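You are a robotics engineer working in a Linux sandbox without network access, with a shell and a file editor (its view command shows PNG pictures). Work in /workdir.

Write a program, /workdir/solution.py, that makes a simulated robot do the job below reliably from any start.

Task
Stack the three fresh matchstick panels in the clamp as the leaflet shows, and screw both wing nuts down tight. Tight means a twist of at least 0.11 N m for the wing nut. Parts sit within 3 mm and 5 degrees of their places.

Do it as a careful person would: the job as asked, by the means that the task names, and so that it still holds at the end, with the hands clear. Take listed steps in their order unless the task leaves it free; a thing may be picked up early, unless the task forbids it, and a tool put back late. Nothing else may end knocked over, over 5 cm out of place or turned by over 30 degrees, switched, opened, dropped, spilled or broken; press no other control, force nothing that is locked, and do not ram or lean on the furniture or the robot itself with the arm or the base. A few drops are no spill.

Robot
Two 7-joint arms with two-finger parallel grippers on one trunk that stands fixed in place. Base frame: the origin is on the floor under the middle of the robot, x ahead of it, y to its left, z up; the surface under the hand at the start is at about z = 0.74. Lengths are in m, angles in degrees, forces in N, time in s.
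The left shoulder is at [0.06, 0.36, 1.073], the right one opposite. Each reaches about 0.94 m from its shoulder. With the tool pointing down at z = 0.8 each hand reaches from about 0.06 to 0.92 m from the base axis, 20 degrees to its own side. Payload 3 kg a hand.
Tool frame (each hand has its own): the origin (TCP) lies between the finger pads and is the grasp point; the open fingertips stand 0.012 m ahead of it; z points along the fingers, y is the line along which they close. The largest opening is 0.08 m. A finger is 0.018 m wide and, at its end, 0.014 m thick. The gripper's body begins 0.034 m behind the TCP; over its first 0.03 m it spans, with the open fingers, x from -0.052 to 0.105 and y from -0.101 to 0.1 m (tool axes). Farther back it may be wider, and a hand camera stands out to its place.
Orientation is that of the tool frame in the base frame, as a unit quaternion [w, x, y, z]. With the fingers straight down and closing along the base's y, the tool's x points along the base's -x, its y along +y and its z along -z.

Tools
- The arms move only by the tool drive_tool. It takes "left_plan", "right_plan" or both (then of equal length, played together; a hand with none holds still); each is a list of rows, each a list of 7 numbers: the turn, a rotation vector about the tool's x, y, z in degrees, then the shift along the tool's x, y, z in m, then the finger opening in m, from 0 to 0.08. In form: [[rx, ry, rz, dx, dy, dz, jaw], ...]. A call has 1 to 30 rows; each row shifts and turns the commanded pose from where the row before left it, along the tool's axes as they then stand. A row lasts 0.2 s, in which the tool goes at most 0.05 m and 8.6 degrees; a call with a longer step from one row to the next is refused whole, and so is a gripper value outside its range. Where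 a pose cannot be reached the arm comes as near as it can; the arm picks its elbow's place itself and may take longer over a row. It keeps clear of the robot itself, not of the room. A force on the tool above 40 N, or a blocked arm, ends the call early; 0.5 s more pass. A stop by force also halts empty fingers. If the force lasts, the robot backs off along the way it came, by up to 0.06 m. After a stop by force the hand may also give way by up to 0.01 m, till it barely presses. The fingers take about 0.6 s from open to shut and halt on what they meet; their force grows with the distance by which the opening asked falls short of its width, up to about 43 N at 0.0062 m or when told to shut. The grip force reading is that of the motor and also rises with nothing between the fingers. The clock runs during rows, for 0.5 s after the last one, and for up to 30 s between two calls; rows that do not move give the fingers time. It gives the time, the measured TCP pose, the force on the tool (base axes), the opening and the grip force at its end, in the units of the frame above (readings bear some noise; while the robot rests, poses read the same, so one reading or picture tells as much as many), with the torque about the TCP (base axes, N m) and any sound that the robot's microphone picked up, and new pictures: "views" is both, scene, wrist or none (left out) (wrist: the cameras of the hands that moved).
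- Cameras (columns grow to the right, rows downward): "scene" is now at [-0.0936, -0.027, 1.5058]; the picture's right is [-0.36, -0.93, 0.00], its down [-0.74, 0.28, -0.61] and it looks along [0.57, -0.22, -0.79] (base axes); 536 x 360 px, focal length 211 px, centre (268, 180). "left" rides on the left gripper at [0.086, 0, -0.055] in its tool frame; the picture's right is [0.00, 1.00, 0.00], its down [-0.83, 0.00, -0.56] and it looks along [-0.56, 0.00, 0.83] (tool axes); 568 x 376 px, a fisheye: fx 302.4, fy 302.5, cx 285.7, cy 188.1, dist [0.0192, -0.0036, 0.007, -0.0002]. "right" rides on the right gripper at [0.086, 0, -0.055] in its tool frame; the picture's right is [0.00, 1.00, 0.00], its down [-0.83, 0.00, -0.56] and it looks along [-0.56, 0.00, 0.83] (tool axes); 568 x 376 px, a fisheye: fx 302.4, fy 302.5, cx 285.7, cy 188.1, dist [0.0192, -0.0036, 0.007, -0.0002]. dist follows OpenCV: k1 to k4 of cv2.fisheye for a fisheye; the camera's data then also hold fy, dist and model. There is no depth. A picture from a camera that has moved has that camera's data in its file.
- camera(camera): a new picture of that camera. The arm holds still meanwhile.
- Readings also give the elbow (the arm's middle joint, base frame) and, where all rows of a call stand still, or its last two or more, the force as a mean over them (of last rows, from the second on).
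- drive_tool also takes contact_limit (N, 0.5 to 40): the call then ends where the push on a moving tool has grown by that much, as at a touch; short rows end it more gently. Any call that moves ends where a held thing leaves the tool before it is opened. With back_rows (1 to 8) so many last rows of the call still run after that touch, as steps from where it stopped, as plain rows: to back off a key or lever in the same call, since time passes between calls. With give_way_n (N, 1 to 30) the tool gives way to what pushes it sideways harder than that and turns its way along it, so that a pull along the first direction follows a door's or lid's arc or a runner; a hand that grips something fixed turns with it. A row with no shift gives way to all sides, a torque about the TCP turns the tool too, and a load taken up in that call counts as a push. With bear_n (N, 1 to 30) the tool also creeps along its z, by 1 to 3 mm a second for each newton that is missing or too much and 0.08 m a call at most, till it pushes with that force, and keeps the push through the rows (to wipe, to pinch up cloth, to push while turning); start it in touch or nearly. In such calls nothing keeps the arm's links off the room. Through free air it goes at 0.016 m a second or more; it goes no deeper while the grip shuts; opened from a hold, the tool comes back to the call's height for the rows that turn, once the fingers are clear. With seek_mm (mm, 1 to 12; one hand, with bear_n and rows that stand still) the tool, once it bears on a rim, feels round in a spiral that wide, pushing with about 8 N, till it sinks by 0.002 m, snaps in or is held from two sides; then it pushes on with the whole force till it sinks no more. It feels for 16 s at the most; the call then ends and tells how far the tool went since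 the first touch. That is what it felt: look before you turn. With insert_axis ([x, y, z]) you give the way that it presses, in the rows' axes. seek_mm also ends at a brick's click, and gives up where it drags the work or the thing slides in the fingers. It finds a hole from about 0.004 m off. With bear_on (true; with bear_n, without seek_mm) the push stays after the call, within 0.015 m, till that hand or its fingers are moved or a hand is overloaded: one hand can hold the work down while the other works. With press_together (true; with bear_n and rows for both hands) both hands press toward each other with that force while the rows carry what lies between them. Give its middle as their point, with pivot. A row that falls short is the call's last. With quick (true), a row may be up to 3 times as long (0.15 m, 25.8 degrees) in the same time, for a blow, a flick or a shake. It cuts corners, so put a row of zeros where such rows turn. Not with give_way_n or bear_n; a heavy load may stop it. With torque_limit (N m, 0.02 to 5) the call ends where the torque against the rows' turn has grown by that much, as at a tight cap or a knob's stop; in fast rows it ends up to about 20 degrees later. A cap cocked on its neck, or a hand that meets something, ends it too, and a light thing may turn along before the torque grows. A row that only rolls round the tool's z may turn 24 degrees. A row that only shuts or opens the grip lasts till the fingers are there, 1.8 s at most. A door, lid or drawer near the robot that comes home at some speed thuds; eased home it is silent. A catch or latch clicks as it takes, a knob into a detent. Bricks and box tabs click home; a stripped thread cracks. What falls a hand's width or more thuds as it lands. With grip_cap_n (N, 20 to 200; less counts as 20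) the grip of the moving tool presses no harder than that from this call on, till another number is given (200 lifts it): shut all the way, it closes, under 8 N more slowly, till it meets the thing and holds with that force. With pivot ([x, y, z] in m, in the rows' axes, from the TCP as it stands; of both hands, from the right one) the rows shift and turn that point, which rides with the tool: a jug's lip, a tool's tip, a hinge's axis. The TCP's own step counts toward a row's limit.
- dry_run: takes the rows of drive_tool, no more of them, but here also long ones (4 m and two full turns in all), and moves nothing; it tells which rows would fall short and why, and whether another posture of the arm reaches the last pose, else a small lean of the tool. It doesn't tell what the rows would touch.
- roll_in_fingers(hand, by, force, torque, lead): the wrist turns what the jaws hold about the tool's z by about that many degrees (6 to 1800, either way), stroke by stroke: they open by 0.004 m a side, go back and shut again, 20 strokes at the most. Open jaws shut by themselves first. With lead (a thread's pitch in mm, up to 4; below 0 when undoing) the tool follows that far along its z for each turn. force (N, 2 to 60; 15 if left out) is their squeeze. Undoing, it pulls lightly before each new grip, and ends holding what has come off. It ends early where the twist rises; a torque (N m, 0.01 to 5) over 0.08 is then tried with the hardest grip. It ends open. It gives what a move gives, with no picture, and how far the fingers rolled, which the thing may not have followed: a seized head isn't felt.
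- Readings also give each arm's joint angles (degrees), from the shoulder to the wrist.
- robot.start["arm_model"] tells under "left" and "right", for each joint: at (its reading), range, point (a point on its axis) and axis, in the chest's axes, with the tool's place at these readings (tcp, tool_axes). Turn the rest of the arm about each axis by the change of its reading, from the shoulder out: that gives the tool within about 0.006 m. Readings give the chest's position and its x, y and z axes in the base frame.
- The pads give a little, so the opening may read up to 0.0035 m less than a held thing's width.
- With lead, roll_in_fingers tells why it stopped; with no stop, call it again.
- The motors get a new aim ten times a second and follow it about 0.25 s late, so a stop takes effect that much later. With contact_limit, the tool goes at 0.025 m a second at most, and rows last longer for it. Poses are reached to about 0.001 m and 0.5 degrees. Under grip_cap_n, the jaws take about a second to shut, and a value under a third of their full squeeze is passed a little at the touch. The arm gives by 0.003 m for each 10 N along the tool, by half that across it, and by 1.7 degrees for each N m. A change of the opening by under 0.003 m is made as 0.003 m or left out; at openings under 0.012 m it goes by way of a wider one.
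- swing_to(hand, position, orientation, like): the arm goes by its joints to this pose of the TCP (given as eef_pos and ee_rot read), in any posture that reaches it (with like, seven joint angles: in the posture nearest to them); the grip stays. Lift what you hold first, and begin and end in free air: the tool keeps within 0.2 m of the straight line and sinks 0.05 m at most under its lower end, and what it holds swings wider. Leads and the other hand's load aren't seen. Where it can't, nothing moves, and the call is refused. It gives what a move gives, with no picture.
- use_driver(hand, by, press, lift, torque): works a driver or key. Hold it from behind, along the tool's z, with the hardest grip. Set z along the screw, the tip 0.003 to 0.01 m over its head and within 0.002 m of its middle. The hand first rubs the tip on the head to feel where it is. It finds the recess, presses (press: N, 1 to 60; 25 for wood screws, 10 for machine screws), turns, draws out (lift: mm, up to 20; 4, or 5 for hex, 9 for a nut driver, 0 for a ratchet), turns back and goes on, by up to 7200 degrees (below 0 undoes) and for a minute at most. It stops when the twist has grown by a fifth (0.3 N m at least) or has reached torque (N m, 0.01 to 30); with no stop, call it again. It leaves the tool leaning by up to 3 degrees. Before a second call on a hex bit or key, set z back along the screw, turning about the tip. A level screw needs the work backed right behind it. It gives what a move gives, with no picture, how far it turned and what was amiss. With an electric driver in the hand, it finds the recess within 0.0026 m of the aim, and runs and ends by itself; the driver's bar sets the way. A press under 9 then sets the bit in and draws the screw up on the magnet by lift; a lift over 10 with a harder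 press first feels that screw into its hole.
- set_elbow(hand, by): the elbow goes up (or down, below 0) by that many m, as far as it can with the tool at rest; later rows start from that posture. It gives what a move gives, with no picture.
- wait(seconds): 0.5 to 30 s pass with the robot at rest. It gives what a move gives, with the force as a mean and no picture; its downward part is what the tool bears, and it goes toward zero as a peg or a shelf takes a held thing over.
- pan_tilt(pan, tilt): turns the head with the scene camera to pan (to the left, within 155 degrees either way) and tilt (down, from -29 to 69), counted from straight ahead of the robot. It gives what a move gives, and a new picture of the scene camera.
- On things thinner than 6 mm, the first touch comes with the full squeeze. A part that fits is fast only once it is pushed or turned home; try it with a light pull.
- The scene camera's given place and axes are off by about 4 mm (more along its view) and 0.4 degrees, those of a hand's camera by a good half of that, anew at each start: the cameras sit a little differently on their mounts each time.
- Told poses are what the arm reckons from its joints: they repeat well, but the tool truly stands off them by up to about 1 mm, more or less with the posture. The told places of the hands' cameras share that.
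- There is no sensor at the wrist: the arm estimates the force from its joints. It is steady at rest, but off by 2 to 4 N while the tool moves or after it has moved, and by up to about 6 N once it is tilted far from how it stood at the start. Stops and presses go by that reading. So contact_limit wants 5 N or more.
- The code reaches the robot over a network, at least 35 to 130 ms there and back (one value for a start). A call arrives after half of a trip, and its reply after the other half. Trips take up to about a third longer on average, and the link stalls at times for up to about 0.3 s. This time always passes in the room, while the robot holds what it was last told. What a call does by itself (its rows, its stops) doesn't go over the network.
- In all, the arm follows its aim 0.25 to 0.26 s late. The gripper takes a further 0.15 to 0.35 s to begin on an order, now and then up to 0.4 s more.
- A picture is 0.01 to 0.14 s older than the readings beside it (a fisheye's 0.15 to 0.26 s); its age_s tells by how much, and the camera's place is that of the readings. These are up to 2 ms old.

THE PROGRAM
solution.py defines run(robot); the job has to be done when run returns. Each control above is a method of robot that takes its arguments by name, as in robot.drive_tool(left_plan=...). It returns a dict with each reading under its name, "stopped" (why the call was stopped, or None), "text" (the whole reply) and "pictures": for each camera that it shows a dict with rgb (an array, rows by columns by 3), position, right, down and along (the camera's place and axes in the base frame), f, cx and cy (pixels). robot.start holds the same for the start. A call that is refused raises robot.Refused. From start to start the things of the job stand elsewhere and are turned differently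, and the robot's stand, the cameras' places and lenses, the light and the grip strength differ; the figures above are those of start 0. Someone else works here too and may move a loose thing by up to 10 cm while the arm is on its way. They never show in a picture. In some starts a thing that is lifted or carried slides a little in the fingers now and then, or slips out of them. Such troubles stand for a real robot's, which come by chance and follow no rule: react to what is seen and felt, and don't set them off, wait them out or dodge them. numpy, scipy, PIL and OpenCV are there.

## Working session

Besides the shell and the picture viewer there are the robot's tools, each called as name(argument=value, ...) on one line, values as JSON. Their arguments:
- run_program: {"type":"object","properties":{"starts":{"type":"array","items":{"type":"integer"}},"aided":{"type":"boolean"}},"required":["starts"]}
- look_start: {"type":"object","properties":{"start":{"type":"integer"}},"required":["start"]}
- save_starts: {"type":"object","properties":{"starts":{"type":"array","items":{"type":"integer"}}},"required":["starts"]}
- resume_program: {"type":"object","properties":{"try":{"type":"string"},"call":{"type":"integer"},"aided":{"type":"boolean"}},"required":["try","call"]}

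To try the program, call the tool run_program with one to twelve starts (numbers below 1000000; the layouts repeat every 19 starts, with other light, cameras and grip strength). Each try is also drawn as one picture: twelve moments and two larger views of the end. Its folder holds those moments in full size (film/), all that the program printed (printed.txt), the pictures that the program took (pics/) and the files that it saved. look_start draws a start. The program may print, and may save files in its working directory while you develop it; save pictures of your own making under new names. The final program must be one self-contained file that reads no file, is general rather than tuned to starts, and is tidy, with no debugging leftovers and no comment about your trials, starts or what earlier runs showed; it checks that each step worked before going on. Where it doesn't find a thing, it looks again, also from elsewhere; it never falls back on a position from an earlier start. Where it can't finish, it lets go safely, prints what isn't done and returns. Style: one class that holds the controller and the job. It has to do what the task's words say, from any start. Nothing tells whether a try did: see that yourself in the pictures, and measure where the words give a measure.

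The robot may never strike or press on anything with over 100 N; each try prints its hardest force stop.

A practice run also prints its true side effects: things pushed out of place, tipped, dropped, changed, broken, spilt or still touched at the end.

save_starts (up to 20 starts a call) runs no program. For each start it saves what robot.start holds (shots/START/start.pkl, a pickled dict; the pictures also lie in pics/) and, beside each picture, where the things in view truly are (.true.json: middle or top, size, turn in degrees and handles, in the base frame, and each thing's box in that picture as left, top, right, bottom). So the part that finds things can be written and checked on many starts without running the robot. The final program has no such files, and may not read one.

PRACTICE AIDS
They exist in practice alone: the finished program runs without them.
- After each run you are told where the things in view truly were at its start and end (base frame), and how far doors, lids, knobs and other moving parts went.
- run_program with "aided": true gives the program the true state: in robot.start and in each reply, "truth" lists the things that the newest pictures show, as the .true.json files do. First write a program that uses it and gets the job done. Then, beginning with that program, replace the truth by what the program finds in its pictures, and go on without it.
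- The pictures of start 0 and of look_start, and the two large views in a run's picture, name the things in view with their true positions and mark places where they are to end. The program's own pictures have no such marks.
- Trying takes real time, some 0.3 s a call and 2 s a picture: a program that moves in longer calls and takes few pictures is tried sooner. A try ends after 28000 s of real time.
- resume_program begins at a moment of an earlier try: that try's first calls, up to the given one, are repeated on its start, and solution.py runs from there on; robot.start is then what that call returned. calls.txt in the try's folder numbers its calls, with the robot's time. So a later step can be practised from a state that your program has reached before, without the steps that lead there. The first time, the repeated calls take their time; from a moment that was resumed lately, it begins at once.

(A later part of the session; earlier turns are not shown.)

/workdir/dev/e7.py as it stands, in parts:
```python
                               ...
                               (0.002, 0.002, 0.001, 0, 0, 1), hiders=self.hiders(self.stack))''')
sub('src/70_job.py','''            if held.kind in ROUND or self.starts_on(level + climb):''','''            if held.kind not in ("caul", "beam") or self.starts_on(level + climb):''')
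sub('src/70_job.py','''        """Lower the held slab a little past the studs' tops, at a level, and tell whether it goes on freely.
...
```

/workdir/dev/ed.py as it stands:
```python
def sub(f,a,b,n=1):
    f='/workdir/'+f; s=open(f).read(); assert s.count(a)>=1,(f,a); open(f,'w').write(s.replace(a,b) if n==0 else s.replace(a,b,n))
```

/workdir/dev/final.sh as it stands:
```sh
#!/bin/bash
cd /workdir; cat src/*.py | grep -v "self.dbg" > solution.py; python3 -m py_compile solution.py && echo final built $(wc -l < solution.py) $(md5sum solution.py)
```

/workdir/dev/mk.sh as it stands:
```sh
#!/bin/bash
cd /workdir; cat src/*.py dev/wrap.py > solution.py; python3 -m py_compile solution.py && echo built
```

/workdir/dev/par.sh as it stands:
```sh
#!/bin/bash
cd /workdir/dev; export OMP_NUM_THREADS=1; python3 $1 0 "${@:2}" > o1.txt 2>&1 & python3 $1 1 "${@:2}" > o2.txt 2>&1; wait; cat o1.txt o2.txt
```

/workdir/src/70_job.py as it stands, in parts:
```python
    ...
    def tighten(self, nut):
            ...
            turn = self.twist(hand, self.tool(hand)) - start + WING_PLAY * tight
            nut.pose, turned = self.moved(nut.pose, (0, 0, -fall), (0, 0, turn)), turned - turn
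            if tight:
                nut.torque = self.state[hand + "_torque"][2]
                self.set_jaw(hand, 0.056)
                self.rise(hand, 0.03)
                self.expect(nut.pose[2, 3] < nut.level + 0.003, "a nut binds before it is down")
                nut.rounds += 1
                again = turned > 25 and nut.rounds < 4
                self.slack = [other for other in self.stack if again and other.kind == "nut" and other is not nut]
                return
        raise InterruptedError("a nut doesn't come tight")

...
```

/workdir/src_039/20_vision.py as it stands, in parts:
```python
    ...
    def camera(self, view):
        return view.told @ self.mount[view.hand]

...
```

```bash
cd /workdir && cat > /tmp/e.py <<'EOF'
import sys; sys.path.insert(0,'/workdir/dev')
from ed import sub
sub('src/70_job.py','again = turned > 25 and nut.rounds < 4','again = nut.rounds == 1 or (turned > 25 and nut.rounds < 4)')
EOF
python3 /tmp/e.py && dev/final.sh && rm -rf src_042 && cp -r src src_042 && python3 - <<'EOF'
import ast,re
s=open('/workdir/solution.py').read(); t=ast.parse(s)
cls=[n for n in t.body if isinstance(n,ast.ClassDef)]
print(len(cls))
for f in cls[0].body:
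    if isinstance(f,ast.FunctionDef) and len(re.findall(r'\.'+f.name+r'\b',s))==0: print('unused method',f.name)
for n in t.body:
    if isinstance(n,ast.Assign):
        for x in ast.walk(n.targets[0]):
            if isinstance(x,ast.Name) and len(re.findall(r'\b'+x.id+r'\b',s))<2: print('unused const',x.id)
for f in ast.walk(t):
    if isinstance(f,ast.FunctionDef):
        st={x.id for x in ast.walk(f) if isinstance(x,ast.Name) and isinstance(x.ctx,ast.Store)}|{a.arg for a in f.args.args}
        ld={x.id for x in ast.walk(f) if isinstance(x,ast.Name) and isinstance(x.ctx,ast.Load)}
        u=st-ld-{'_','self'}
        if u: print(f.name,'unused',u)
print([ (n,n%19) for n in (51000,51001,51002,51003,51004,51005,51006,51007,51008,51009,51010,51011)])
EOF
```

```text
final built 1587 4fe392adbafe472e3439c1ae4888ae20 solution.py
1
unused method __init__
[(51000, 4), (51001, 5), (51002, 6), (51003, 7), (51004, 8), (51005, 9), (51006, 10), (51007, 11), (51008, 12), (51009, 13), (51010, 14), (51011, 15)]
```

run_program(starts=[51000,51001,51002,51003,51004,51005,51006,51007,51008,51009])

```text
start 51000: the program ran to its end; ended at 1034 s after 597 calls; force stops 0; side effects: none; picture: runs/042_start51000/film.png
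truly, at the start (base frame, m): fresh panel middle [0.664, 0.015, 0.766], turned -90.0 degrees; caul middle [0.584, -0.46, 0.767], turned -90.0 degrees; fresh panel middle [0.574, 0.015, 0.766], turned -90.0 degrees; caul middle [0.494, -0.46, 0.767], turned -90.0 degrees; fresh panel middle [0.484, 0.015, 0.766], turned -90.0 degrees; clamp beam middle [0.685, -0.354, 0.761], turned -82.0 degrees; collar middle [0.428, -0.248, 0.757], turned -84.0 degrees; collar middle [0.484, -0.096, 0.757], turned -171.0 degrees; wing nut middle [0.692, -0.154, 0.762], turned -24.0 degrees; wing nut middle [0.439, -0.346, 0.762], turned -61.0 degrees; clamp bed middle [0.589, -0.22, 0.803], turned -90.0 degrees; clamp kit board middle [0.574, -0.22, 0.751], turned -90.0 degrees; clamp kit leaflet middle [0.883, -0.136, 0.873], turned -94.0 degrees
truly, at the end (base frame, m): fresh panel middle [0.59, -0.22, 0.791], turned -90.0 degrees; caul middle [0.59, -0.22, 0.8], turned -90.0 degrees; fresh panel middle [0.59, -0.219, 0.774], turned -90.0 degrees; caul middle [0.59, -0.22, 0.782], turned -90.0 degrees; fresh panel middle [0.59, -0.22, 0.808], turned -90.0 degrees; clamp beam middle [0.589, -0.22, 0.821], turned 90.0 degrees; collar middle [0.588, -0.292, 0.836], turned -99.0 degrees; collar middle [0.59, -0.149, 0.836], turned -103.0 degrees; wing nut middle [0.589, -0.292, 0.852], turned 162.0 degrees; wing nut middle [0.59, -0.148, 0.852], turned 167.0 degrees; rubbing cork middle [0.419, -0.782, 0.771], turned -90.0 degrees; burnisher middle [0.489, -0.782, 0.779], turned -90.0 degrees; stain bottle middle [0.564, -0.782, 0.778], turned -90.0 degrees; wax tin middle [0.419, -0.862, 0.76], turned -90.0 degrees; oil bottle middle [0.497, -0.862, 0.775], turned -90.0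 degrees; wax brush middle [0.569, -0.862, 0.785], turned -90.0 degrees
Setback: the collar has moved.
The stack is clamped, with 0.46 and 0.44 N m on the wing nuts.

start 51001: the program ran to its end; ended at 1112 s after 608 calls; force stops 0; side effects: none; picture: runs/042_start51001/film.png
truly, at the start (base frame, m): fresh panel middle [0.564, 0.165, 0.766], turned -90.0 degrees; caul middle [0.484, -0.31, 0.767], turned -90.0 degrees; fresh panel middle [0.474, 0.165, 0.766], turned -90.0 degrees; caul middle [0.394, -0.31, 0.767], turned -90.0 degrees; fresh panel middle [0.384, 0.165, 0.766], turned -90.0 degrees; clamp beam middle [0.567, -0.396, 0.761], turned -75.0 degrees; collar middle [0.577, 0.053, 0.757], turned 157.0 degrees; collar middle [0.367, -0.017, 0.757], turned 69.0 degrees; wing nut middle [0.329, 0.105, 0.762], turned 60.0 degrees; wing nut middle [0.347, -0.103, 0.762], turned 107.0 degrees; clamp bed middle [0.489, -0.07, 0.803], turned -90.0 degrees; clamp kit board middle [0.474, -0.07, 0.751], turned -90.0 degrees; clamp kit leaflet middle [0.789, -0.06, 0.873], turned -103.0 degrees
truly, at the end (base frame, m): fresh panel middle [0.49, -0.071, 0.773], turned -90.0 degrees; caul middle [0.489, -0.07, 0.799], turned -90.0 degrees; fresh panel middle [0.49, -0.07, 0.79], turned -90.0 degrees; caul middle [0.49, -0.07, 0.782], turned -90.0 degrees; fresh panel middle [0.49, -0.069, 0.808], turned -90.0 degrees; clamp beam middle [0.49, -0.069, 0.82], turned -90.0 degrees; collar middle [0.489, -0.141, 0.835], turned 152.0 degrees; collar middle [0.489, 0.002, 0.835], turned 111.0 degrees; wing nut middle [0.489, -0.142, 0.851], turned 171.0 degrees; wing nut middle [0.489, 0.002, 0.851], turned -174.0 degrees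; burnisher middle [0.389, -0.632, 0.779], turned -90.0 degrees; rubbing cork middle [0.319, -0.632, 0.771], turned -90.0 degrees; stain bottle middle [0.464, -0.632, 0.778], turned -90.0 degrees; wax brush middle [0.469, -0.712, 0.785], turned -90.0 degrees; oil bottle middle [0.397, -0.712, 0.775], turned -90.0 degrees; wax tin middle [0.319, -0.712, 0.76], turned -90.0 degrees
Setback: the caul slipped in the fingers.
The stack is clamped, with 0.79 and 0.68 N m on the wing nuts.

start 51002: the program ran to its end; ended at 1048 s after 619 calls; force stops 0; side effects: none; picture: runs/042_start51002/film.png
truly, at the start (base frame, m): fresh panel middle [0.664, 0.165, 0.766], turned -90.0 degrees; caul middle [0.584, -0.31, 0.767], turned -90.0 degrees; fresh panel middle [0.574, 0.165, 0.766], turned -90.0 degrees; caul middle [0.494, -0.31, 0.767], turned -90.0 degrees; fresh panel middle [0.484, 0.165, 0.766], turned -90.0 degrees; clamp beam middle [0.739, -0.323, 0.759], turned 179.0 degrees; collar middle [0.512, -0.136, 0.757], turned 102.0 degrees; collar middle [0.75, -0.187, 0.745], turned 34.0 degrees; wing nut middle [0.398, -0.029, 0.748], turned -84.0 degrees; wing nut middle [0.68, -0.072, 0.762], turned -116.0 degrees; clamp bed middle [0.589, -0.07, 0.803], turned -90.0 degrees; clamp kit board middle [0.574, -0.07, 0.751], turned -90.0 degrees; clamp kit leaflet middle [0.886, -0.055, 0.873], turned -97.0 degrees
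truly, at the end (base frame, m): fresh panel middle [0.588, -0.07, 0.791], turned -90.0 degrees; caul middle [0.59, -0.07, 0.8], turned -90.0 degrees; fresh panel middle [0.588, -0.07, 0.774], turned -91.0 degrees; caul middle [0.589, -0.07, 0.782], turned -91.0 degrees; fresh panel middle [0.589, -0.071, 0.808], turned -90.0 degrees; clamp beam middle [0.589, -0.071, 0.821], turned -90.0 degrees; collar middle [0.589, 0.002, 0.836], turned 168.0 degrees; collar middle [0.588, -0.142, 0.836], turned 89.0 degrees; wing nut middle [0.589, 0.002, 0.852], turned -16.0 degrees; wing nut middle [0.589, -0.142, 0.852], turned -14.0 degrees; rubbing cork middle [0.419, -0.632, 0.771], turned -90.0 degrees; burnisher middle [0.489, -0.632, 0.779], turned -90.0 degrees; wax tin middle [0.419, -0.712, 0.76], turned -90.0 degrees; oil bottle middle [0.497, -0.712, 0.775], turned -90.0 degrees; stain bottle middle [0.564, -0.632, 0.778], turned -90.0 degrees; wax brush middle [0.569, -0.712, 0.785], turned -90.0 degrees
The stack is clamped, with 0.70 and 0.43 N m on the wing nuts.

start 51003: the program ran to its end; ended at 2093 s after 1090 calls; force stops 0; side effects: none; picture: runs/042_start51003/film.png
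truly, at the start (base frame, m): fresh panel middle [0.664, 0.165, 0.766], turned -90.0 degrees; caul middle [0.584, -0.31, 0.767], turned -90.0 degrees; fresh panel middle [0.574, 0.165, 0.766], turned -90.0 degrees; caul middle [0.494, -0.31, 0.767], turned -90.0 degrees; fresh panel middle [0.484, 0.165, 0.766], turned -90.0 degrees; clamp beam middle [0.674, -0.31, 0.761], turned -90.0 degrees; collar middle [0.404, 0.206, 0.745], turned -158.0 degrees; collar middle [0.678, 0.016, 0.757], turned 33.0 degrees; wing nut middle [0.683, -0.039, 0.762], turned -155.0 degrees; wing nut middle [0.499, -0.028, 0.762], turned 161.0 degrees; clamp bed middle [0.589, -0.07, 0.803], turned -90.0 degrees; clamp kit board middle [0.574, -0.07, 0.751], turned -90.0 degrees; clamp kit leaflet middle [0.867, -0.008, 0.873], turned -85.0 degrees
truly, at the end (base frame, m): fresh panel middle [0.589, -0.069, 0.808], turned -90.0 degrees; caul middle [0.589, -0.07, 0.8], turned -90.0 degrees; fresh panel middle [0.589, -0.07, 0.791], turned -90.0 degrees; caul middle [0.589, -0.07, 0.782], turned -90.0 degrees; fresh panel middle [0.589, -0.07, 0.774], turned -90.0 degrees; clamp beam middle [0.588, -0.069, 0.821], turned -90.0 degrees; collar middle [0.589, -0.143, 0.836], turned 108.0 degrees; collar middle [0.589, 0.002, 0.836], turned 78.0 degrees; wing nut middle [0.589, 0.002, 0.852], turned -2.0 degrees; wing nut middle [0.589, -0.142, 0.852], turned -152.0 degrees; rubbing cork middle [0.419, -0.632, 0.771], turned -90.0 degrees; burnisher middle [0.489, -0.632, 0.779], turned -90.0 degrees; wax tin middle [0.419, -0.712, 0.76], turned -90.0 degrees; oil bottle middle [0.497, -0.712, 0.775], turned -90.0 degrees; stain bottle middle [0.564, -0.632, 0.778], turned -90.0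 degrees; wax brush middle [0.569, -0.712, 0.785], turned -90.0 degrees
Setback: the panel slipped in the fingers.
Setback: the panel slipped in the fingers.
Setback: the caul slipped in the fingers.
Setback: the nut isn't between the fingers.
Setback: a nut has come off its stud.
Setback: there was no room to grip the nut.
Setback: there was no room to grip the nut.
The stack is clamped, with 0.70 and 0.48 N m on the wing nuts.

start 51004: the program ran to its end; ended at 1210 s after 678 calls; force stops 0; side effects: none; picture: runs/042_start51004/film.png
truly, at the start (base frame, m): fresh panel middle [0.564, 0.165, 0.766], turned -90.0 degrees; caul middle [0.484, -0.31, 0.767], turned -90.0 degrees; fresh panel middle [0.474, 0.165, 0.766], turned -90.0 degrees; caul middle [0.394, -0.31, 0.767], turned -90.0 degrees; fresh panel middle [0.384, 0.165, 0.766], turned -90.0 degrees; clamp beam middle [0.574, -0.31, 0.761], turned -90.0 degrees; collar middle [0.328, -0.12, 0.757], turned 154.0 degrees; collar middle [0.613, 0.015, 0.757], turned -95.0 degrees; wing nut middle [0.387, -0.035, 0.762], turned 132.0 degrees; wing nut middle [0.435, 0.059, 0.762], turned 121.0 degrees; clamp kit leaflet middle [0.779, -0.101, 0.873], turned -84.0 degrees; clamp bed middle [0.489, -0.07, 0.803], turned -90.0 degrees; clamp kit board middle [0.474, -0.07, 0.751], turned -90.0 degrees
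truly, at the end (base frame, m): fresh panel middle [0.489, -0.069, 0.808], turned -90.0 degrees; caul middle [0.489, -0.069, 0.8], turned -90.0 degrees; fresh panel middle [0.49, -0.069, 0.791], turned -90.0 degrees; caul middle [0.49, -0.07, 0.782], turned -90.0 degrees; fresh panel middle [0.489, -0.07, 0.774], turned -91.0 degrees; clamp beam middle [0.49, -0.069, 0.821], turned -90.0 degrees; collar middle [0.49, 0.002, 0.836], turned 143.0 degrees; collar middle [0.488, -0.142, 0.836], turned -160.0 degrees; wing nut middle [0.49, 0.002, 0.852], turned 175.0 degrees; wing nut middle [0.489, -0.142, 0.852], turned 0.0 degrees; burnisher middle [0.389, -0.632, 0.779], turned -90.0 degrees; rubbing cork middle [0.319, -0.632, 0.771], turned -90.0 degrees; stain bottle middle [0.464, -0.632, 0.778], turned -90.0 degrees; wax brush middle [0.469, -0.712, 0.785], turned -90.0 degrees; oil bottle middle [0.397, -0.712, 0.775], turned -90.0 degrees; wax tin middle [0.319, -0.712, 0.76], turned -90.0 degrees
Setback: a nut binds before it is down.
The stack is clamped, with 0.49 and 0.50 N m on the wing nuts.

start 51005: the program ran to its end; ended at 1081 s after 587 calls; force stops 0; side effects: none; picture: runs/042_start51005/film.png
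truly, at the start (base frame, m): fresh panel middle [0.564, 0.065, 0.766], turned -90.0 degrees; caul middle [0.484, -0.41, 0.767], turned -90.0 degrees; fresh panel middle [0.474, 0.065, 0.766], turned -90.0 degrees; caul middle [0.394, -0.41, 0.767], turned -90.0 degrees; fresh panel middle [0.384, 0.065, 0.766], turned -90.0 degrees; clamp beam middle [0.582, -0.11, 0.761], turned 93.0 degrees; collar middle [0.341, -0.283, 0.757], turned 25.0 degrees; collar middle [0.428, -0.026, 0.757], turned -84.0 degrees; wing nut middle [0.305, -0.169, 0.748], turned 70.0 degrees; wing nut middle [0.554, -0.315, 0.762], turned -85.0 degrees; clamp bed middle [0.489, -0.17, 0.803], turned -90.0 degrees; clamp kit board middle [0.474, -0.17, 0.751], turned -90.0 degrees
truly, at the end (base frame, m): fresh panel middle [0.489, -0.17, 0.773], turned -91.0 degrees; caul middle [0.489, -0.171, 0.799], turned -90.0 degrees; fresh panel middle [0.489, -0.17, 0.79], turned -90.0 degrees; caul middle [0.489, -0.17, 0.782], turned -90.0 degrees; fresh panel middle [0.488, -0.171, 0.808], turned -90.0 degrees; clamp beam middle [0.489, -0.17, 0.82], turned 90.0 degrees; collar middle [0.489, -0.098, 0.835], turned 38.0 degrees; collar middle [0.488, -0.242, 0.835], turned -95.0 degrees; wing nut middle [0.489, -0.098, 0.851], turned -14.0 degrees; wing nut middle [0.489, -0.242, 0.851], turned -6.0 degrees; burnisher middle [0.389, -0.732, 0.779], turned -90.0 degrees; rubbing cork middle [0.319, -0.732, 0.771], turned -90.0 degrees; stain bottle middle [0.464, -0.732, 0.778], turned -90.0 degrees; wax brush middle [0.469, -0.812, 0.785], turned -90.0 degrees; oil bottle middle [0.397, -0.812, 0.775], turned -90.0 degrees; wax tin middle [0.319, -0.812, 0.76], turned -90.0 degrees
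The stack is clamped, with 0.99 and 0.87 N m on the wing nuts.

start 51006: the program ran to its end; ended at 1278 s after 704 calls; force stops 0; side effects: none; picture: runs/042_start51006/film.png
truly, at the start (base frame, m): fresh panel middle [0.564, 0.115, 0.766], turned -90.0 degrees; caul middle [0.484, -0.36, 0.767], turned -90.0 degrees; fresh panel middle [0.474, 0.115, 0.766], turned -90.0 degrees; caul middle [0.394, -0.36, 0.767], turned -90.0 degrees; fresh panel middle [0.384, 0.115, 0.766], turned -90.0 degrees; clamp beam middle [0.574, -0.36, 0.761], turned -90.0 degrees; collar middle [0.584, -0.053, 0.757], turned 64.0 degrees; collar middle [0.328, -0.053, 0.757], turned 142.0 degrees; wing nut middle [0.594, -0.239, 0.762], turned 41.0 degrees; wing nut middle [0.294, -0.209, 0.748], turned 84.0 degrees; clamp bed middle [0.489, -0.12, 0.803], turned -90.0 degrees; clamp kit board middle [0.474, -0.12, 0.751], turned -90.0 degrees; clamp kit leaflet middle [0.788, -0.1, 0.873], turned -96.0 degrees
truly, at the end (base frame, m): fresh panel middle [0.489, -0.12, 0.79], turned -90.0 degrees; caul middle [0.488, -0.121, 0.781], turned -91.0 degrees; fresh panel middle [0.489, -0.121, 0.773], turned -90.0 degrees; caul middle [0.488, -0.121, 0.799], turned -90.0 degrees; fresh panel middle [0.488, -0.12, 0.807], turned -91.0 degrees; clamp beam middle [0.488, -0.12, 0.82], turned -90.0 degrees; collar middle [0.489, -0.048, 0.834], turned -35.0 degrees; collar middle [0.488, -0.192, 0.834], turned 139.0 degrees; wing nut middle [0.489, -0.048, 0.85], turned 97.0 degrees; wing nut middle [0.489, -0.192, 0.85], turned -124.0 degrees; burnisher middle [0.389, -0.682, 0.779], turned -90.0 degrees; rubbing cork middle [0.319, -0.682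, 0.771], turned -90.0 degrees; stain bottle middle [0.464, -0.682, 0.778], turned -90.0 degrees; wax brush middle [0.469, -0.762, 0.785], turned -90.0 degrees; oil bottle middle [0.397, -0.762, 0.775], turned -90.0 degrees; wax tin middle [0.319, -0.762, 0.76], turned -90.0 degrees
Setback: the caul slipped in the fingers.
The stack is clamped, with 0.99 and 1.05 N m on the wing nuts.

start 51007: the program ran to its end; ended at 1124 s after 656 calls; force stops 0; side effects: none; picture: runs/042_start51007/film.png
truly, at the start (base frame, m): fresh panel middle [0.564, 0.015, 0.766], turned -90.0 degrees; caul middle [0.484, -0.46, 0.767], turned -90.0 degrees; fresh panel middle [0.474, 0.015, 0.766], turned -90.0 degrees; caul middle [0.394, -0.46, 0.767], turned -90.0 degrees; fresh panel middle [0.384, 0.015, 0.766], turned -90.0 degrees; clamp beam middle [0.572, -0.439, 0.761], turned -105.0 degrees; collar middle [0.405, -0.295, 0.757], turned -7.0 degrees; collar middle [0.348, -0.254, 0.757], turned -40.0 degrees; wing nut middle [0.333, -0.134, 0.762], turned -36.0 degrees; wing nut middle [0.311, -0.417, 0.75], turned 67.0 degrees; clamp bed middle [0.489, -0.22, 0.803], turned -90.0 degrees; clamp kit board middle [0.474, -0.22, 0.751], turned -90.0 degrees; clamp kit leaflet middle [0.767, -0.203, 0.873], turned -96.0 degrees
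truly, at the end (base frame, m): fresh panel middle [0.49, -0.221, 0.773], turned -90.0 degrees; caul middle [0.489, -0.22, 0.781], turned -90.0 degrees; fresh panel middle [0.489, -0.219, 0.79], turned -90.0 degrees; caul middle [0.489, -0.22, 0.799], turned -90.0 degrees; fresh panel middle [0.489, -0.22, 0.808], turned -90.0 degrees; clamp beam middle [0.489, -0.221, 0.82], turned -90.0 degrees; collar middle [0.489, -0.149, 0.835], turned 32.0 degrees; collar middle [0.488, -0.292, 0.835], turned -43.0 degrees; wing nut middle [0.489, -0.292, 0.851], turned -36.0 degrees; wing nut middle [0.49, -0.148, 0.851], turned 77.0 degrees; burnisher middle [0.389, -0.782, 0.779], turned -90.0 degrees; rubbing cork middle [0.319, -0.782, 0.771], turned -90.0 degrees; stain bottle middle [0.464, -0.782, 0.778], turned -90.0 degrees; wax brush middle [0.469, -0.862, 0.785], turned -90.0 degrees; oil bottle middle [0.397, -0.862, 0.775], turned -90.0 degrees; wax tin middle [0.319, -0.862, 0.76], turned -90.0 degrees
Setback: the caul slipped in the fingers.
The stack is clamped, with 1.09 and 1.14 N m on the wing nuts.

start 51008: the program ran to its end; ended at 1063 s after 591 calls; force stops 0; side effects: none; picture: runs/042_start51008/film.png
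truly, at the start (base frame, m): fresh panel middle [0.614, 0.065, 0.766], turned -90.0 degrees; caul middle [0.534, -0.41, 0.767], turned -90.0 degrees; fresh panel middle [0.524, 0.065, 0.766], turned -90.0 degrees; caul middle [0.444, -0.41, 0.767], turned -90.0 degrees; fresh panel middle [0.434, 0.065, 0.766], turned -90.0 degrees; clamp beam middle [0.605, -0.466, 0.761], turned 93.0 degrees; collar middle [0.654, -0.178, 0.757], turned -99.0 degrees; collar middle [0.355, -0.344, 0.745], turned 3.0 degrees; wing nut middle [0.359, -0.104, 0.753], turned -151.0 degrees; wing nut middle [0.38, -0.281, 0.762], turned -174.0 degrees; clamp bed middle [0.539, -0.17, 0.803], turned -90.0 degrees; clamp kit leaflet middle [0.827, -0.185, 0.873], turned -83.0 degrees; clamp kit board middle [0.524, -0.17, 0.751], turned -90.0 degrees
truly, at the end (base frame, m): fresh panel middle [0.539, -0.169, 0.79], turned -90.0 degrees; caul middle [0.539, -0.169, 0.781], turned -90.0 degrees; fresh panel middle [0.539, -0.169, 0.807], turned -90.0 degrees; caul middle [0.539, -0.17, 0.799], turned -90.0 degrees; fresh panel middle [0.538, -0.169, 0.773], turned -90.0 degrees; clamp beam middle [0.538, -0.17, 0.82], turned 90.0 degrees; collar middle [0.538, -0.242, 0.834], turned 171.0 degrees; collar middle [0.539, -0.098, 0.835], turned 79.0 degrees; wing nut middle [0.539, -0.098, 0.851], turned -101.0 degrees; wing nut middle [0.539, -0.242, 0.85], turned -127.0 degrees; rubbing cork middle [0.369, -0.732, 0.771], turned -90.0 degrees; burnisher middle [0.439, -0.732, 0.779], turned -90.0 degrees; stain bottle middle [0.514, -0.732, 0.778], turned -90.0 degrees; oil bottle middle [0.447, -0.812, 0.775], turned -90.0 degrees; wax tin middle [0.369, -0.812, 0.76], turned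 -90.0 degrees; wax brush middle [0.519, -0.812, 0.785], turned -90.0 degrees
Setback: the beam has moved.
The stack is clamped, with 0.86 and 1.06 N m on the wing nuts.

start 51009: the program ran to its end; ended at 1196 s after 676 calls; force stops 0; side effects: none; picture: runs/042_start51009/film.png
truly, at the start (base frame, m): fresh panel middle [0.664, 0.165, 0.766], turned -90.0 degrees; caul middle [0.584, -0.31, 0.767], turned -90.0 degrees; fresh panel middle [0.574, 0.165, 0.766], turned -90.0 degrees; caul middle [0.494, -0.31, 0.767], turned -90.0 degrees; fresh panel middle [0.484, 0.165, 0.766], turned -90.0 degrees; clamp beam middle [0.674, -0.31, 0.761], turned -90.0 degrees; collar middle [0.747, 0.215, 0.745], turned -74.0 degrees; collar middle [0.437, -0.26, 0.757], turned 133.0 degrees; wing nut middle [0.494, -0.016, 0.762], turned -3.0 degrees; wing nut middle [0.438, -0.214, 0.762], turned -4.0 degrees; clamp kit leaflet middle [0.877, -0.06, 0.873], turned -91.0 degrees; clamp bed middle [0.589, -0.07, 0.803], turned -90.0 degrees; clamp kit board middle [0.574, -0.07, 0.751], turned -90.0 degrees
truly, at the end (base frame, m): fresh panel middle [0.589, -0.07, 0.79], turned -90.0 degrees; caul middle [0.589, -0.07, 0.781], turned -90.0 degrees; fresh panel middle [0.589, -0.07, 0.773], turned -90.0 degrees; caul middle [0.589, -0.07, 0.799], turned -90.0 degrees; fresh panel middle [0.589, -0.071, 0.807], turned -90.0 degrees; clamp beam middle [0.589, -0.07, 0.82], turned -90.0 degrees; collar middle [0.588, -0.142, 0.835], turned -164.0 degrees; collar middle [0.589, 0.001, 0.835], turned 103.0 degrees; wing nut middle [0.589, -0.142, 0.851], turned 100.0 degrees; wing nut middle [0.589, 0.002, 0.851], turned 84.0 degrees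; rubbing cork middle [0.419, -0.632, 0.771], turned -90.0 degrees; burnisher middle [0.489, -0.632, 0.779], turned -90.0 degrees; wax tin middle [0.419, -0.712, 0.76], turned -90.0 degrees; oil bottle middle [0.497, -0.712, 0.775], turned -90.0 degrees; stain bottle middle [0.564, -0.632, 0.778], turned -90.0 degrees; wax brush middle [0.569, -0.712, 0.785], turned -90.0 degrees
Setback: the beam has moved.
The stack is clamped, with 1.06 and 1.14 N m on the wing nuts.
```

```bash
cd /workdir && md5sum solution.py && cat runs/042_start51003/printed.txt && ls runs/042_start51003/pics | wc -l && ls runs/042_start51003/pics | grep png | tr '\n' ' ' | cut -c1-3000
```

```text
4fe392adbafe472e3439c1ae4888ae20  solution.py
Setback: the panel slipped in the fingers.
Setback: the panel slipped in the fingers.
Setback: the caul slipped in the fingers.
Setback: the nut isn't between the fingers.
Setback: a nut has come off its stud.
Setback: there was no room to grip the nut.
Setback: there was no room to grip the nut.
The stack is clamped, with 0.70 and 0.48 N m on the wing nuts.
410
000_left.png 000_right.png 000_scene.png 006_left.png 010_left.png 017_right.png 020_right.png 024_right.png 027_right.png 031_right.png 036_right.png 041_right.png 049_left.png 054_left.png 058_left.png 062_left.png 065_left.png 071_left.png 079_left.png 082_left.png 094_left.png 1000_right.png 1003_right.png 1008_right.png 1021_right.png 1024_right.png 1029_right.png 102_right.png 1042_right.png 1045_right.png 1050_right.png 1056_right.png 1059_right.png 106_right.png 111_right.png 1134_right.png 1137_right.png 118_right.png 122_right.png 137_right.png 140_right.png 144_right.png 153_left.png 156_left.png 163_left.png 170_left.png 173_left.png 193_left.png 196_left.png 205_left.png 208_left.png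 215_right.png 218_right.png 221_right.png 224_right.png 228_right.png 231_right.png 235_right.png 238_right.png 243_right.png 247_right.png 250_right.png 255_right.png 274_left.png 277_left.png 283_right.png 287_right.png 290_right.png 293_right.png 296_right.png 299_right.png 304_right.png 308_right.png 312_right.png 319_left.png 322_left.png 328_left.png 341_left.png 344_left.png 350_right.png 353_right.png 356_right.png 359_right.png 362_right.png 365_right.png 369_right.png 373_right.png 376_right.png 383_left.png 386_left.png 392_left.png 398_left.png 402_left.png 408_left.png 415_right.png 418_right.png 424_right.png 435_left.png 438_left.png 444_right.png 448_right.png 451_right.png 454_right.png 457_right.png 460_right.png 464_right.png 467_right.png 471_right.png 475_right.png 478_right.png 483_right.png 489_right.png 492_right.png 504_right.png 507_right.png 511_right.png 518_left.png 521_left.png 526_left.png 533_left.png 536_left.png 553_left.png 561_right.png 564_right.png 570_right.png 577_right.png 580_right.png 586_right.png 589_right.png 592_right.png 600_left.png 603_left.png 608_left.png 616_left.png 619_left.png 624_left.png 630_left.png 633_left.png 638_left.png 644_left.png 648_left.png 653_left.png 657_left.png 660_left.png 665_left.png 673_right.png 676_right.png 684_right.png 690_right.png 693_right.png 769_right.png 772_right.png 777_right.png 784_right.png 787_right.png 804_left.png 807_left.png 813_right.png 816_right.png 820_right.png 823_right.png 826_right.png 829_right.png 833_right.png 837_right.png 841_right.png 844_right.png 847_right.png 852_left.png 855_left.png 860_right.png 863_right.png 867_right.png 870_right.png 873_right.png 876_right.png 880_right.png 883_right.png 887_right.png 890_right.png 893_right.png 906_left.png 909_left.png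 915_right.png 918_right.png 921_right.png 924_right.png 927_right.png 930_right.png 934_right.png 937_right.png 940_right.png 944_right.png 947_right.png 961_left.png 964_left.png 969_right.png 972_right.png 975_right.png 978_right.png 981_right.png 984_right.png 988_right.png 993_right.png 997_right.png 
```

View /workdir/runs/042_start51003/film.png

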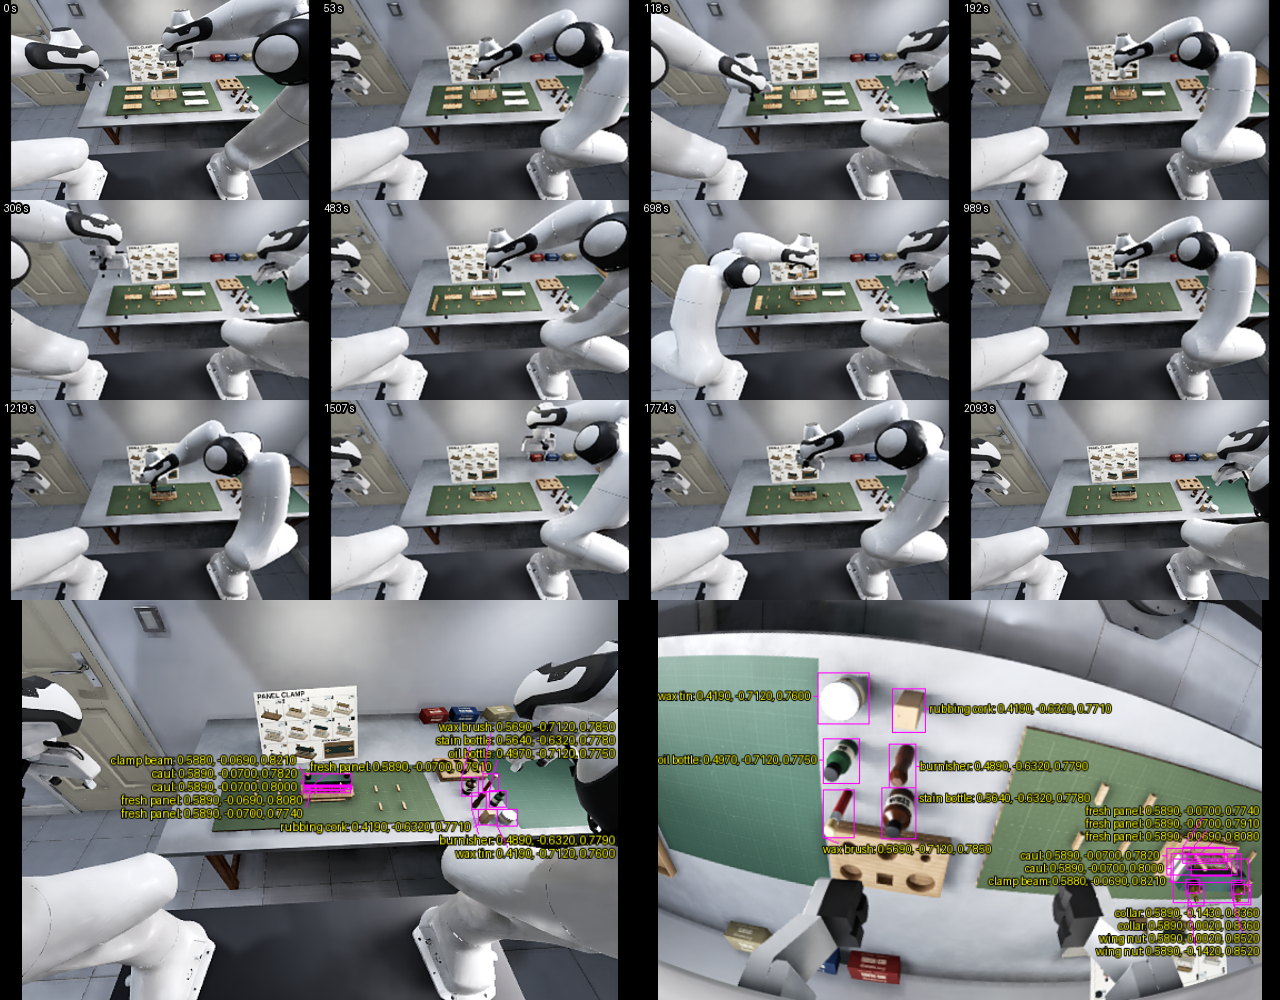

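```bash
cd /workdir && python3 - <<'EOF'
import cv2, numpy as np
d='runs/042_start51003/pics/'
n=['772_right','777_right','784_right','787_right','816_right','841_right']
ims=[cv2.imread(d+k+'.png') for k in n]
for k,i in zip(n,ims): cv2.putText(i,k,(5,20),0,0.6,(0,255,255),2)
cv2.imwrite('/tmp/a.png',np.vstack([np.hstack(ims[:3]),np.hstack(ims[3:])]))
EOF
grep -n -E "^(7[2-9][0-9]) " runs/042_start51003/calls.txt | cut -d: -f2 | awk '{printf "%s %s %s; ",$1,$2,substr($4,1,4)}'; echo; ls runs/042_start51004/pics | grep png | tail -32 | tr '\n' ' '
```

```text
720 1350.1 driv; 721 1351.2 wait; 722 1351.3 came; 723 1355.1 driv; 724 1357.0 driv; 725 1358.0 driv; 726 1362.4 driv; 727 1363.5 wait; 728 1363.7 came; 729 1366.2 driv; 730 1367.3 wait; 731 1367.4 came; 732 1370.8 driv; 733 1373.8 driv; 734 1375.8 driv; 735 1380.6 driv; 736 1381.8 driv; 737 1382.6 driv; 738 1385.0 driv; 739 1388.1 driv; 740 1389.3 driv; 741 1391.2 driv; 742 1392.8 driv; 743 1399.5 driv; 744 1400.3 driv; 745 1401.2 swin; 746 1405.4 driv; 747 1406.5 wait; 748 1406.6 came; 749 1409.1 driv; 750 1410.2 wait; 751 1410.3 came; 752 1411.9 driv; 753 1416.5 driv; 754 1417.5 swin; 755 1421.3 driv; 756 1422.5 wait; 757 1422.5 came; 758 1425.0 driv; 759 1426.1 wait; 760 1426.2 came; 761 1429.4 driv; 762 1430.5 wait; 763 1430.6 came; 764 1433.1 driv; 765 1434.2 wait; 766 1434.3 came; 767 1438.8 driv; 768 1439.8 wait; 769 1440.0 came; 770 1443.0 driv; 771 1444.1 wait; 772 1444.2 came; 773 1447.7 driv; 774 1449.0 set_; 775 1450.1 wait; 776 1450.2 came; 777 1453.3 driv; 778 1454.7 set_; 779 1455.8 wait; 780 1456.1 came; 781 1458.8 driv; 782 1460.3 set_; 783 1461.4 wait; 784 1461.5 came; 785 1468.2 driv; 786 1469.3 wait; 787 1469.4 came; 788 1471.5 driv; 789 1472.6 wait; 790 1472.7 came; 791 1478.2 driv; 792 1480.3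 swin; 793 1484.1 driv; 794 1485.2 wait; 795 1485.3 came; 796 1487.8 driv; 797 1488.9 wait; 798 1489.0 came; 799 1493.5 driv; 
382_right.png 387_right.png 393_right.png 396_right.png 402_right.png 410_left.png 413_left.png 420_left.png 426_left.png 429_left.png 514_right.png 517_right.png 522_right.png 528_right.png 532_right.png 620_left.png 623_left.png 629_right.png 632_right.png 635_right.png 638_right.png 641_right.png 644_right.png 648_right.png 651_right.png 654_right.png 657_right.png 660_right.png 680_left.png 683_left.png 713_right.png 716_right.png 
```

View /tmp/a.png

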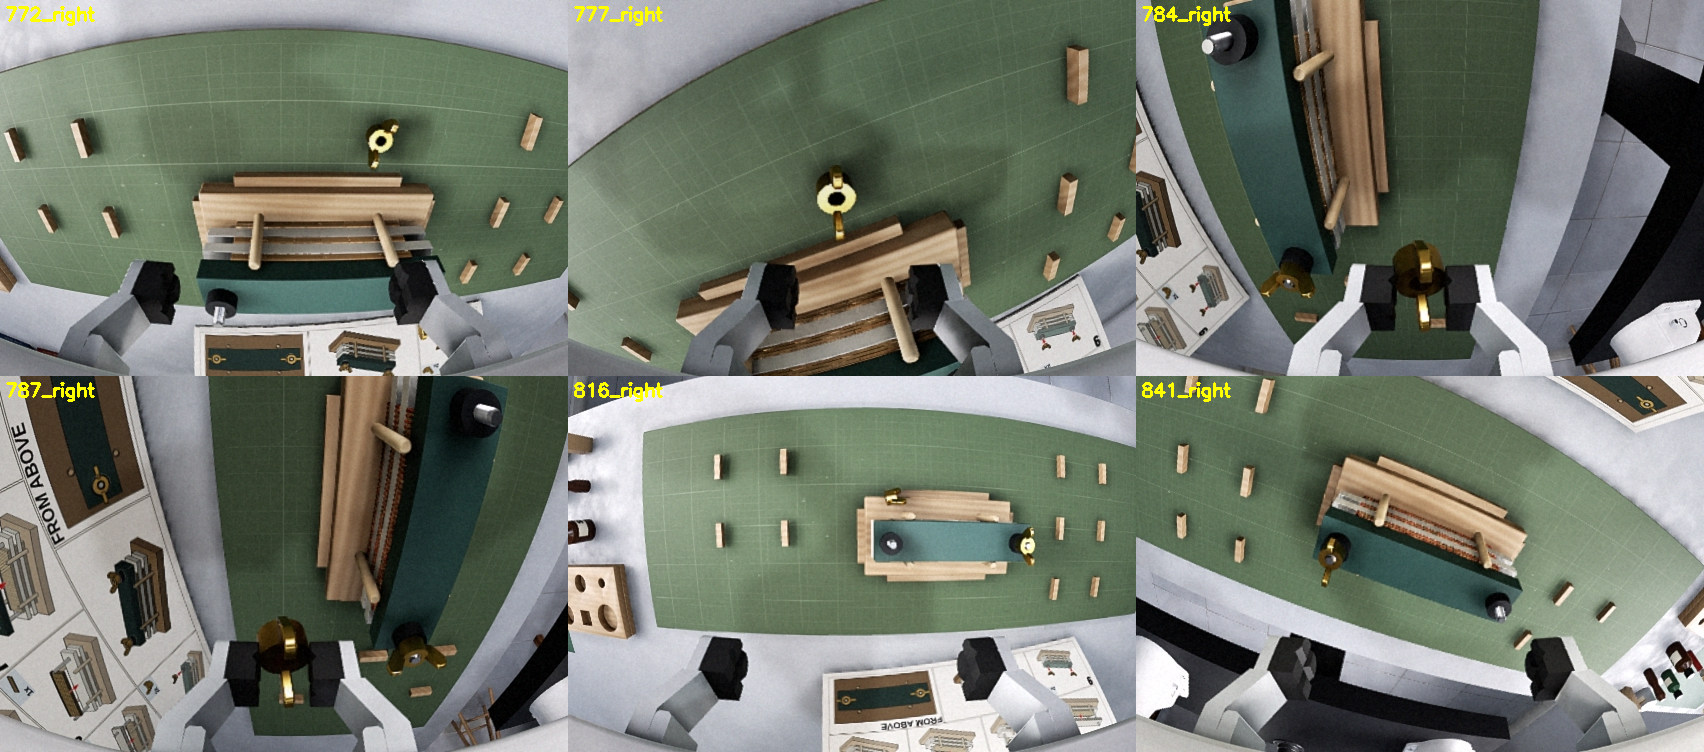

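```bash
cd /workdir && cp solution.py final_042.py.txt && dev/mk.sh
```

```text
built
```

run_program(starts=[51003,51004], aided=true)

```text
start 51003: the program ran to its end; ended at 1797 s after 909 calls; force stops 0; side effects: none; picture: runs/043_start51003/film.png
truly, at the start (base frame, m): fresh panel middle [0.664, 0.165, 0.766], turned -90.0 degrees; caul middle [0.584, -0.31, 0.767], turned -90.0 degrees; fresh panel middle [0.574, 0.165, 0.766], turned -90.0 degrees; caul middle [0.494, -0.31, 0.767], turned -90.0 degrees; fresh panel middle [0.484, 0.165, 0.766], turned -90.0 degrees; clamp beam middle [0.674, -0.31, 0.761], turned -90.0 degrees; collar middle [0.404, 0.206, 0.745], turned -158.0 degrees; collar middle [0.678, 0.016, 0.757], turned 33.0 degrees; wing nut middle [0.683, -0.039, 0.762], turned -155.0 degrees; wing nut middle [0.499, -0.028, 0.762], turned 161.0 degrees; clamp bed middle [0.589, -0.07, 0.803], turned -90.0 degrees; clamp kit board middle [0.574, -0.07, 0.751], turned -90.0 degrees; clamp kit leaflet middle [0.867, -0.008, 0.873], turned -85.0 degrees
truly, at the end (base frame, m): fresh panel middle [0.589, -0.07, 0.808], turned -91.0 degrees; caul middle [0.589, -0.071, 0.8], turned -90.0 degrees; fresh panel middle [0.59, -0.069, 0.774], turned -90.0 degrees; caul middle [0.59, -0.07, 0.782], turned -90.0 degrees; fresh panel middle [0.589, -0.07, 0.791], turned -90.0 degrees; clamp beam middle [0.588, -0.07, 0.821], turned -91.0 degrees; collar middle [0.589, 0.001, 0.836], turned 125.0 degrees; collar middle [0.588, -0.142, 0.836], turned 70.0 degrees; wing nut middle [0.589, 0.002, 0.852], turned -9.0 degrees; wing nut middle [0.589, -0.142, 0.852], turned -167.0 degrees; rubbing cork middle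 [0.419, -0.632, 0.771], turned -90.0 degrees; burnisher middle [0.489, -0.632, 0.779], turned -90.0 degrees; wax tin middle [0.419, -0.712, 0.76], turned -90.0 degrees; oil bottle middle [0.497, -0.712, 0.775], turned -90.0 degrees; stain bottle middle [0.564, -0.632, 0.778], turned -90.0 degrees; wax brush middle [0.569, -0.712, 0.785], turned -90.0 degrees
Setback: the nut slipped in the fingers.
Setback: there was no room to grip the nut.
Setback: there was no room to grip the nut.
Setback: there was no room to grip the nut.
Setback: there was no room to grip the nut.
The stack is clamped, with 0.52 and 0.58 N m on the wing nuts.
calls 909 pics 156 real 1555

start 51004: the program ran to its end; ended at 1048 s after 594 calls; force stops 0; side effects: none; picture: runs/043_start51004/film.png
truly, at the start (base frame, m): fresh panel middle [0.564, 0.165, 0.766], turned -90.0 degrees; caul middle [0.484, -0.31, 0.767], turned -90.0 degrees; fresh panel middle [0.474, 0.165, 0.766], turned -90.0 degrees; caul middle [0.394, -0.31, 0.767], turned -90.0 degrees; fresh panel middle [0.384, 0.165, 0.766], turned -90.0 degrees; clamp beam middle [0.574, -0.31, 0.761], turned -90.0 degrees; collar middle [0.328, -0.12, 0.757], turned 154.0 degrees; collar middle [0.613, 0.015, 0.757], turned -95.0 degrees; wing nut middle [0.387, -0.035, 0.762], turned 132.0 degrees; wing nut middle [0.435, 0.059, 0.762], turned 121.0 degrees; clamp kit leaflet middle [0.779, -0.101, 0.873], turned -84.0 degrees; clamp bed middle [0.489, -0.07, 0.803], turned -90.0 degrees; clamp kit board middle [0.474, -0.07, 0.751], turned -90.0 degrees
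truly, at the end (base frame, m): fresh panel middle [0.49, -0.071, 0.808], turned -91.0 degrees; caul middle [0.489, -0.07, 0.8], turned -91.0 degrees; fresh panel middle [0.489, -0.07, 0.791], turned -91.0 degrees; caul middle [0.49, -0.07, 0.782], turned -91.0 degrees; fresh panel middle [0.489, -0.07, 0.774], turned -91.0 degrees; clamp beam middle [0.489, -0.07, 0.821], turned -91.0 degrees; collar middle [0.49, 0.003, 0.836], turned 146.0 degrees; collar middle [0.488, -0.141, 0.836], turned -173.0 degrees; wing nut middle [0.489, 0.002, 0.852], turned -173.0 degrees; wing nut middle [0.489, -0.142, 0.852], turned -7.0 degrees; burnisher middle [0.389, -0.632, 0.779], turned -90.0 degrees; rubbing cork middle [0.319, -0.632, 0.771], turned -90.0 degrees; stain bottle middle [0.464, -0.632, 0.778], turned -90.0 degrees; wax brush middle [0.469, -0.712, 0.785], turned -90.0 degrees; oil bottle middle [0.397, -0.712, 0.775], turned -90.0 degrees; wax tin middle [0.319, -0.712, 0.76], turned -90.0 degrees
The stack is clamped, with 0.67 and 0.46 N m on the wing nuts.
calls 594 pics 82 real 1035
```

```bash
cd /workdir && cp final_042.py.txt solution.py; grep -A40 -B4 "nut slipped" runs/043_start51003/notes.txt | cut -c1-200 | head -40
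```

```text
[455] resists True 6 steps z 855.6 w 17.8 0.55
[457] == putting on a nut t 810.8 real 706
[464] examined r nut (499 -28 762) y161.2 t0 err [ 0.2 -0.1  0.5] y0.2 truetilt 0 score 0.86
[465] grip r cost 1.5 w18 open40 pitch0 lean0 twist-101 z766.5
[473] FAIL the nut slipped in the fingers share 0.86
[473]  bed [0. 0. 0.] 0.00 0.86
[516] stock nut(494 -64 760 y-2 t125)
[523] examined r nut (494 -65 760) y178.7 t125 err [ 0.5  0.3 -0.3] y-0.3 truetilt 125 score 0.87
[532] shove nut (-5 -95 y89) -> (99 -155 y89) 9 calls
[571] stock nut(419 -183 750 y-67 t84)
[578] examined r nut (419 -183 750) y-68.0 t82 err [-0.1  0.1  0.3] y-1.0 truetilt 82 score 0.77
[598] shove nut (113 -171 y22) -> (409 -171 y22) 20 calls
[640] stock nut(402 -475 750 y-142 t86)
[647] examined r nut (402 -475 749) y-141.8 t89 err [-0.4 -0.5  1.1] y0.2 truetilt 90 score 0.80
[653] shove nut (405 -188 y-52) -> (421 -188 y-52) 6 calls
[694] stock nut(401 -489 749 y-159 t89)
[701] examined r nut (401 -488 749) y-157.2 t90 err [-0.1 -0.3  1. ] y-0.2 truetilt 90 score 0.82
[707] shove nut (418 -189 y-67) -> (450 -189 y-67) 6 calls
[748] stock nut(399 -517 749 y179 t92)
[755] examined r nut (398 -516 749) y-0.1 t91 err [-0.6 -0.4  1. ] y0.9 truetilt 90 score 0.85
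[756] grip r cost 17.7 w40 open62 pitch-91 lean0 twist-109 z752.5
[768] put down nut (514 -430 762) y0.0 t0 err [-0.1  2.2  2.5] y1.0 truetilt 90
[775] examined r nut (514 -432 761) y178.5 t91 err [-0.2 -0.2  1. ] y-0.5 truetilt 90 score 0.89
[776] grip r cost 10.1 w40 open62 pitch91 lean0 twist53 z764.5
[789] put down nut (514 -410 762) y90.0 t0 err [-8.1  0.2  0.5] y23.0 truetilt 0
[796] examined r nut (522 -411 762) y66.9 t0 err [-0.4 -0.5  0.5] y-0.1 truetilt 0 score 0.84
[797] grip r cost 1.0 w18 open40 pitch0 lean0 twist13 z766.5
[810]  held [-1.  -0.2 -0.6] [ 0 -1  0] 0.72 e[ 61.7  83.7 -49.8] held [-0.3 -0.1  0.2] [0 0 0] 0.78 e[ 62.2 -83.4 -49.9] bed [-0.2 -0.2  0. ] -0.38 0.74
[813] sink short 15.3 at 867.1
[814] == tightening a nut t 1604.2 real 1315
[875] resists False 6 steps z 856.8 w 17.1 0.36
[885] resists True 5 steps z 857.0 w 17.5 0.58
[887] == tightening a nut t 1752.7 real 1518
[894] on stud nut (589 2 852) y179.1 t0 err [-0.2  0.   0.3] y0.1 truetilt 0
[903] resists True 3 steps z 857.1 w 17.5 0.52
```

```bash
cd /workdir && cat > solution.py <<'EOF'
import pickle
def run(robot):
    s=robot.start
    print(s.get('text','')[:900])
    print([ (t['centre'],t['yaw'],t['tilt']) for t in (s.get('truth') or []) if t['name']=='wing nut'])
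    s=robot.wait(seconds=0.5)
    p=robot.camera(camera='right')
    print([ (t['centre'],t['yaw'],t['tilt']) for t in (p.get('truth') or []) if t['name']=='wing nut'])
    pickle.dump(dict(state={k:v for k,v in s.items() if k!='pictures'},pic=p['pictures']['right'],truth=p.get('truth')),open('n0.pkl','wb'))
    s=robot.drive_tool(right_plan=[[0,0,0,0,0,0,0.056]])
    p=robot.camera(camera='right')
    print([ (t['centre'],t['yaw'],t['tilt']) for t in (p.get('truth') or []) if t['name']=='wing nut'])
EOF
```

```text
(no output)
```

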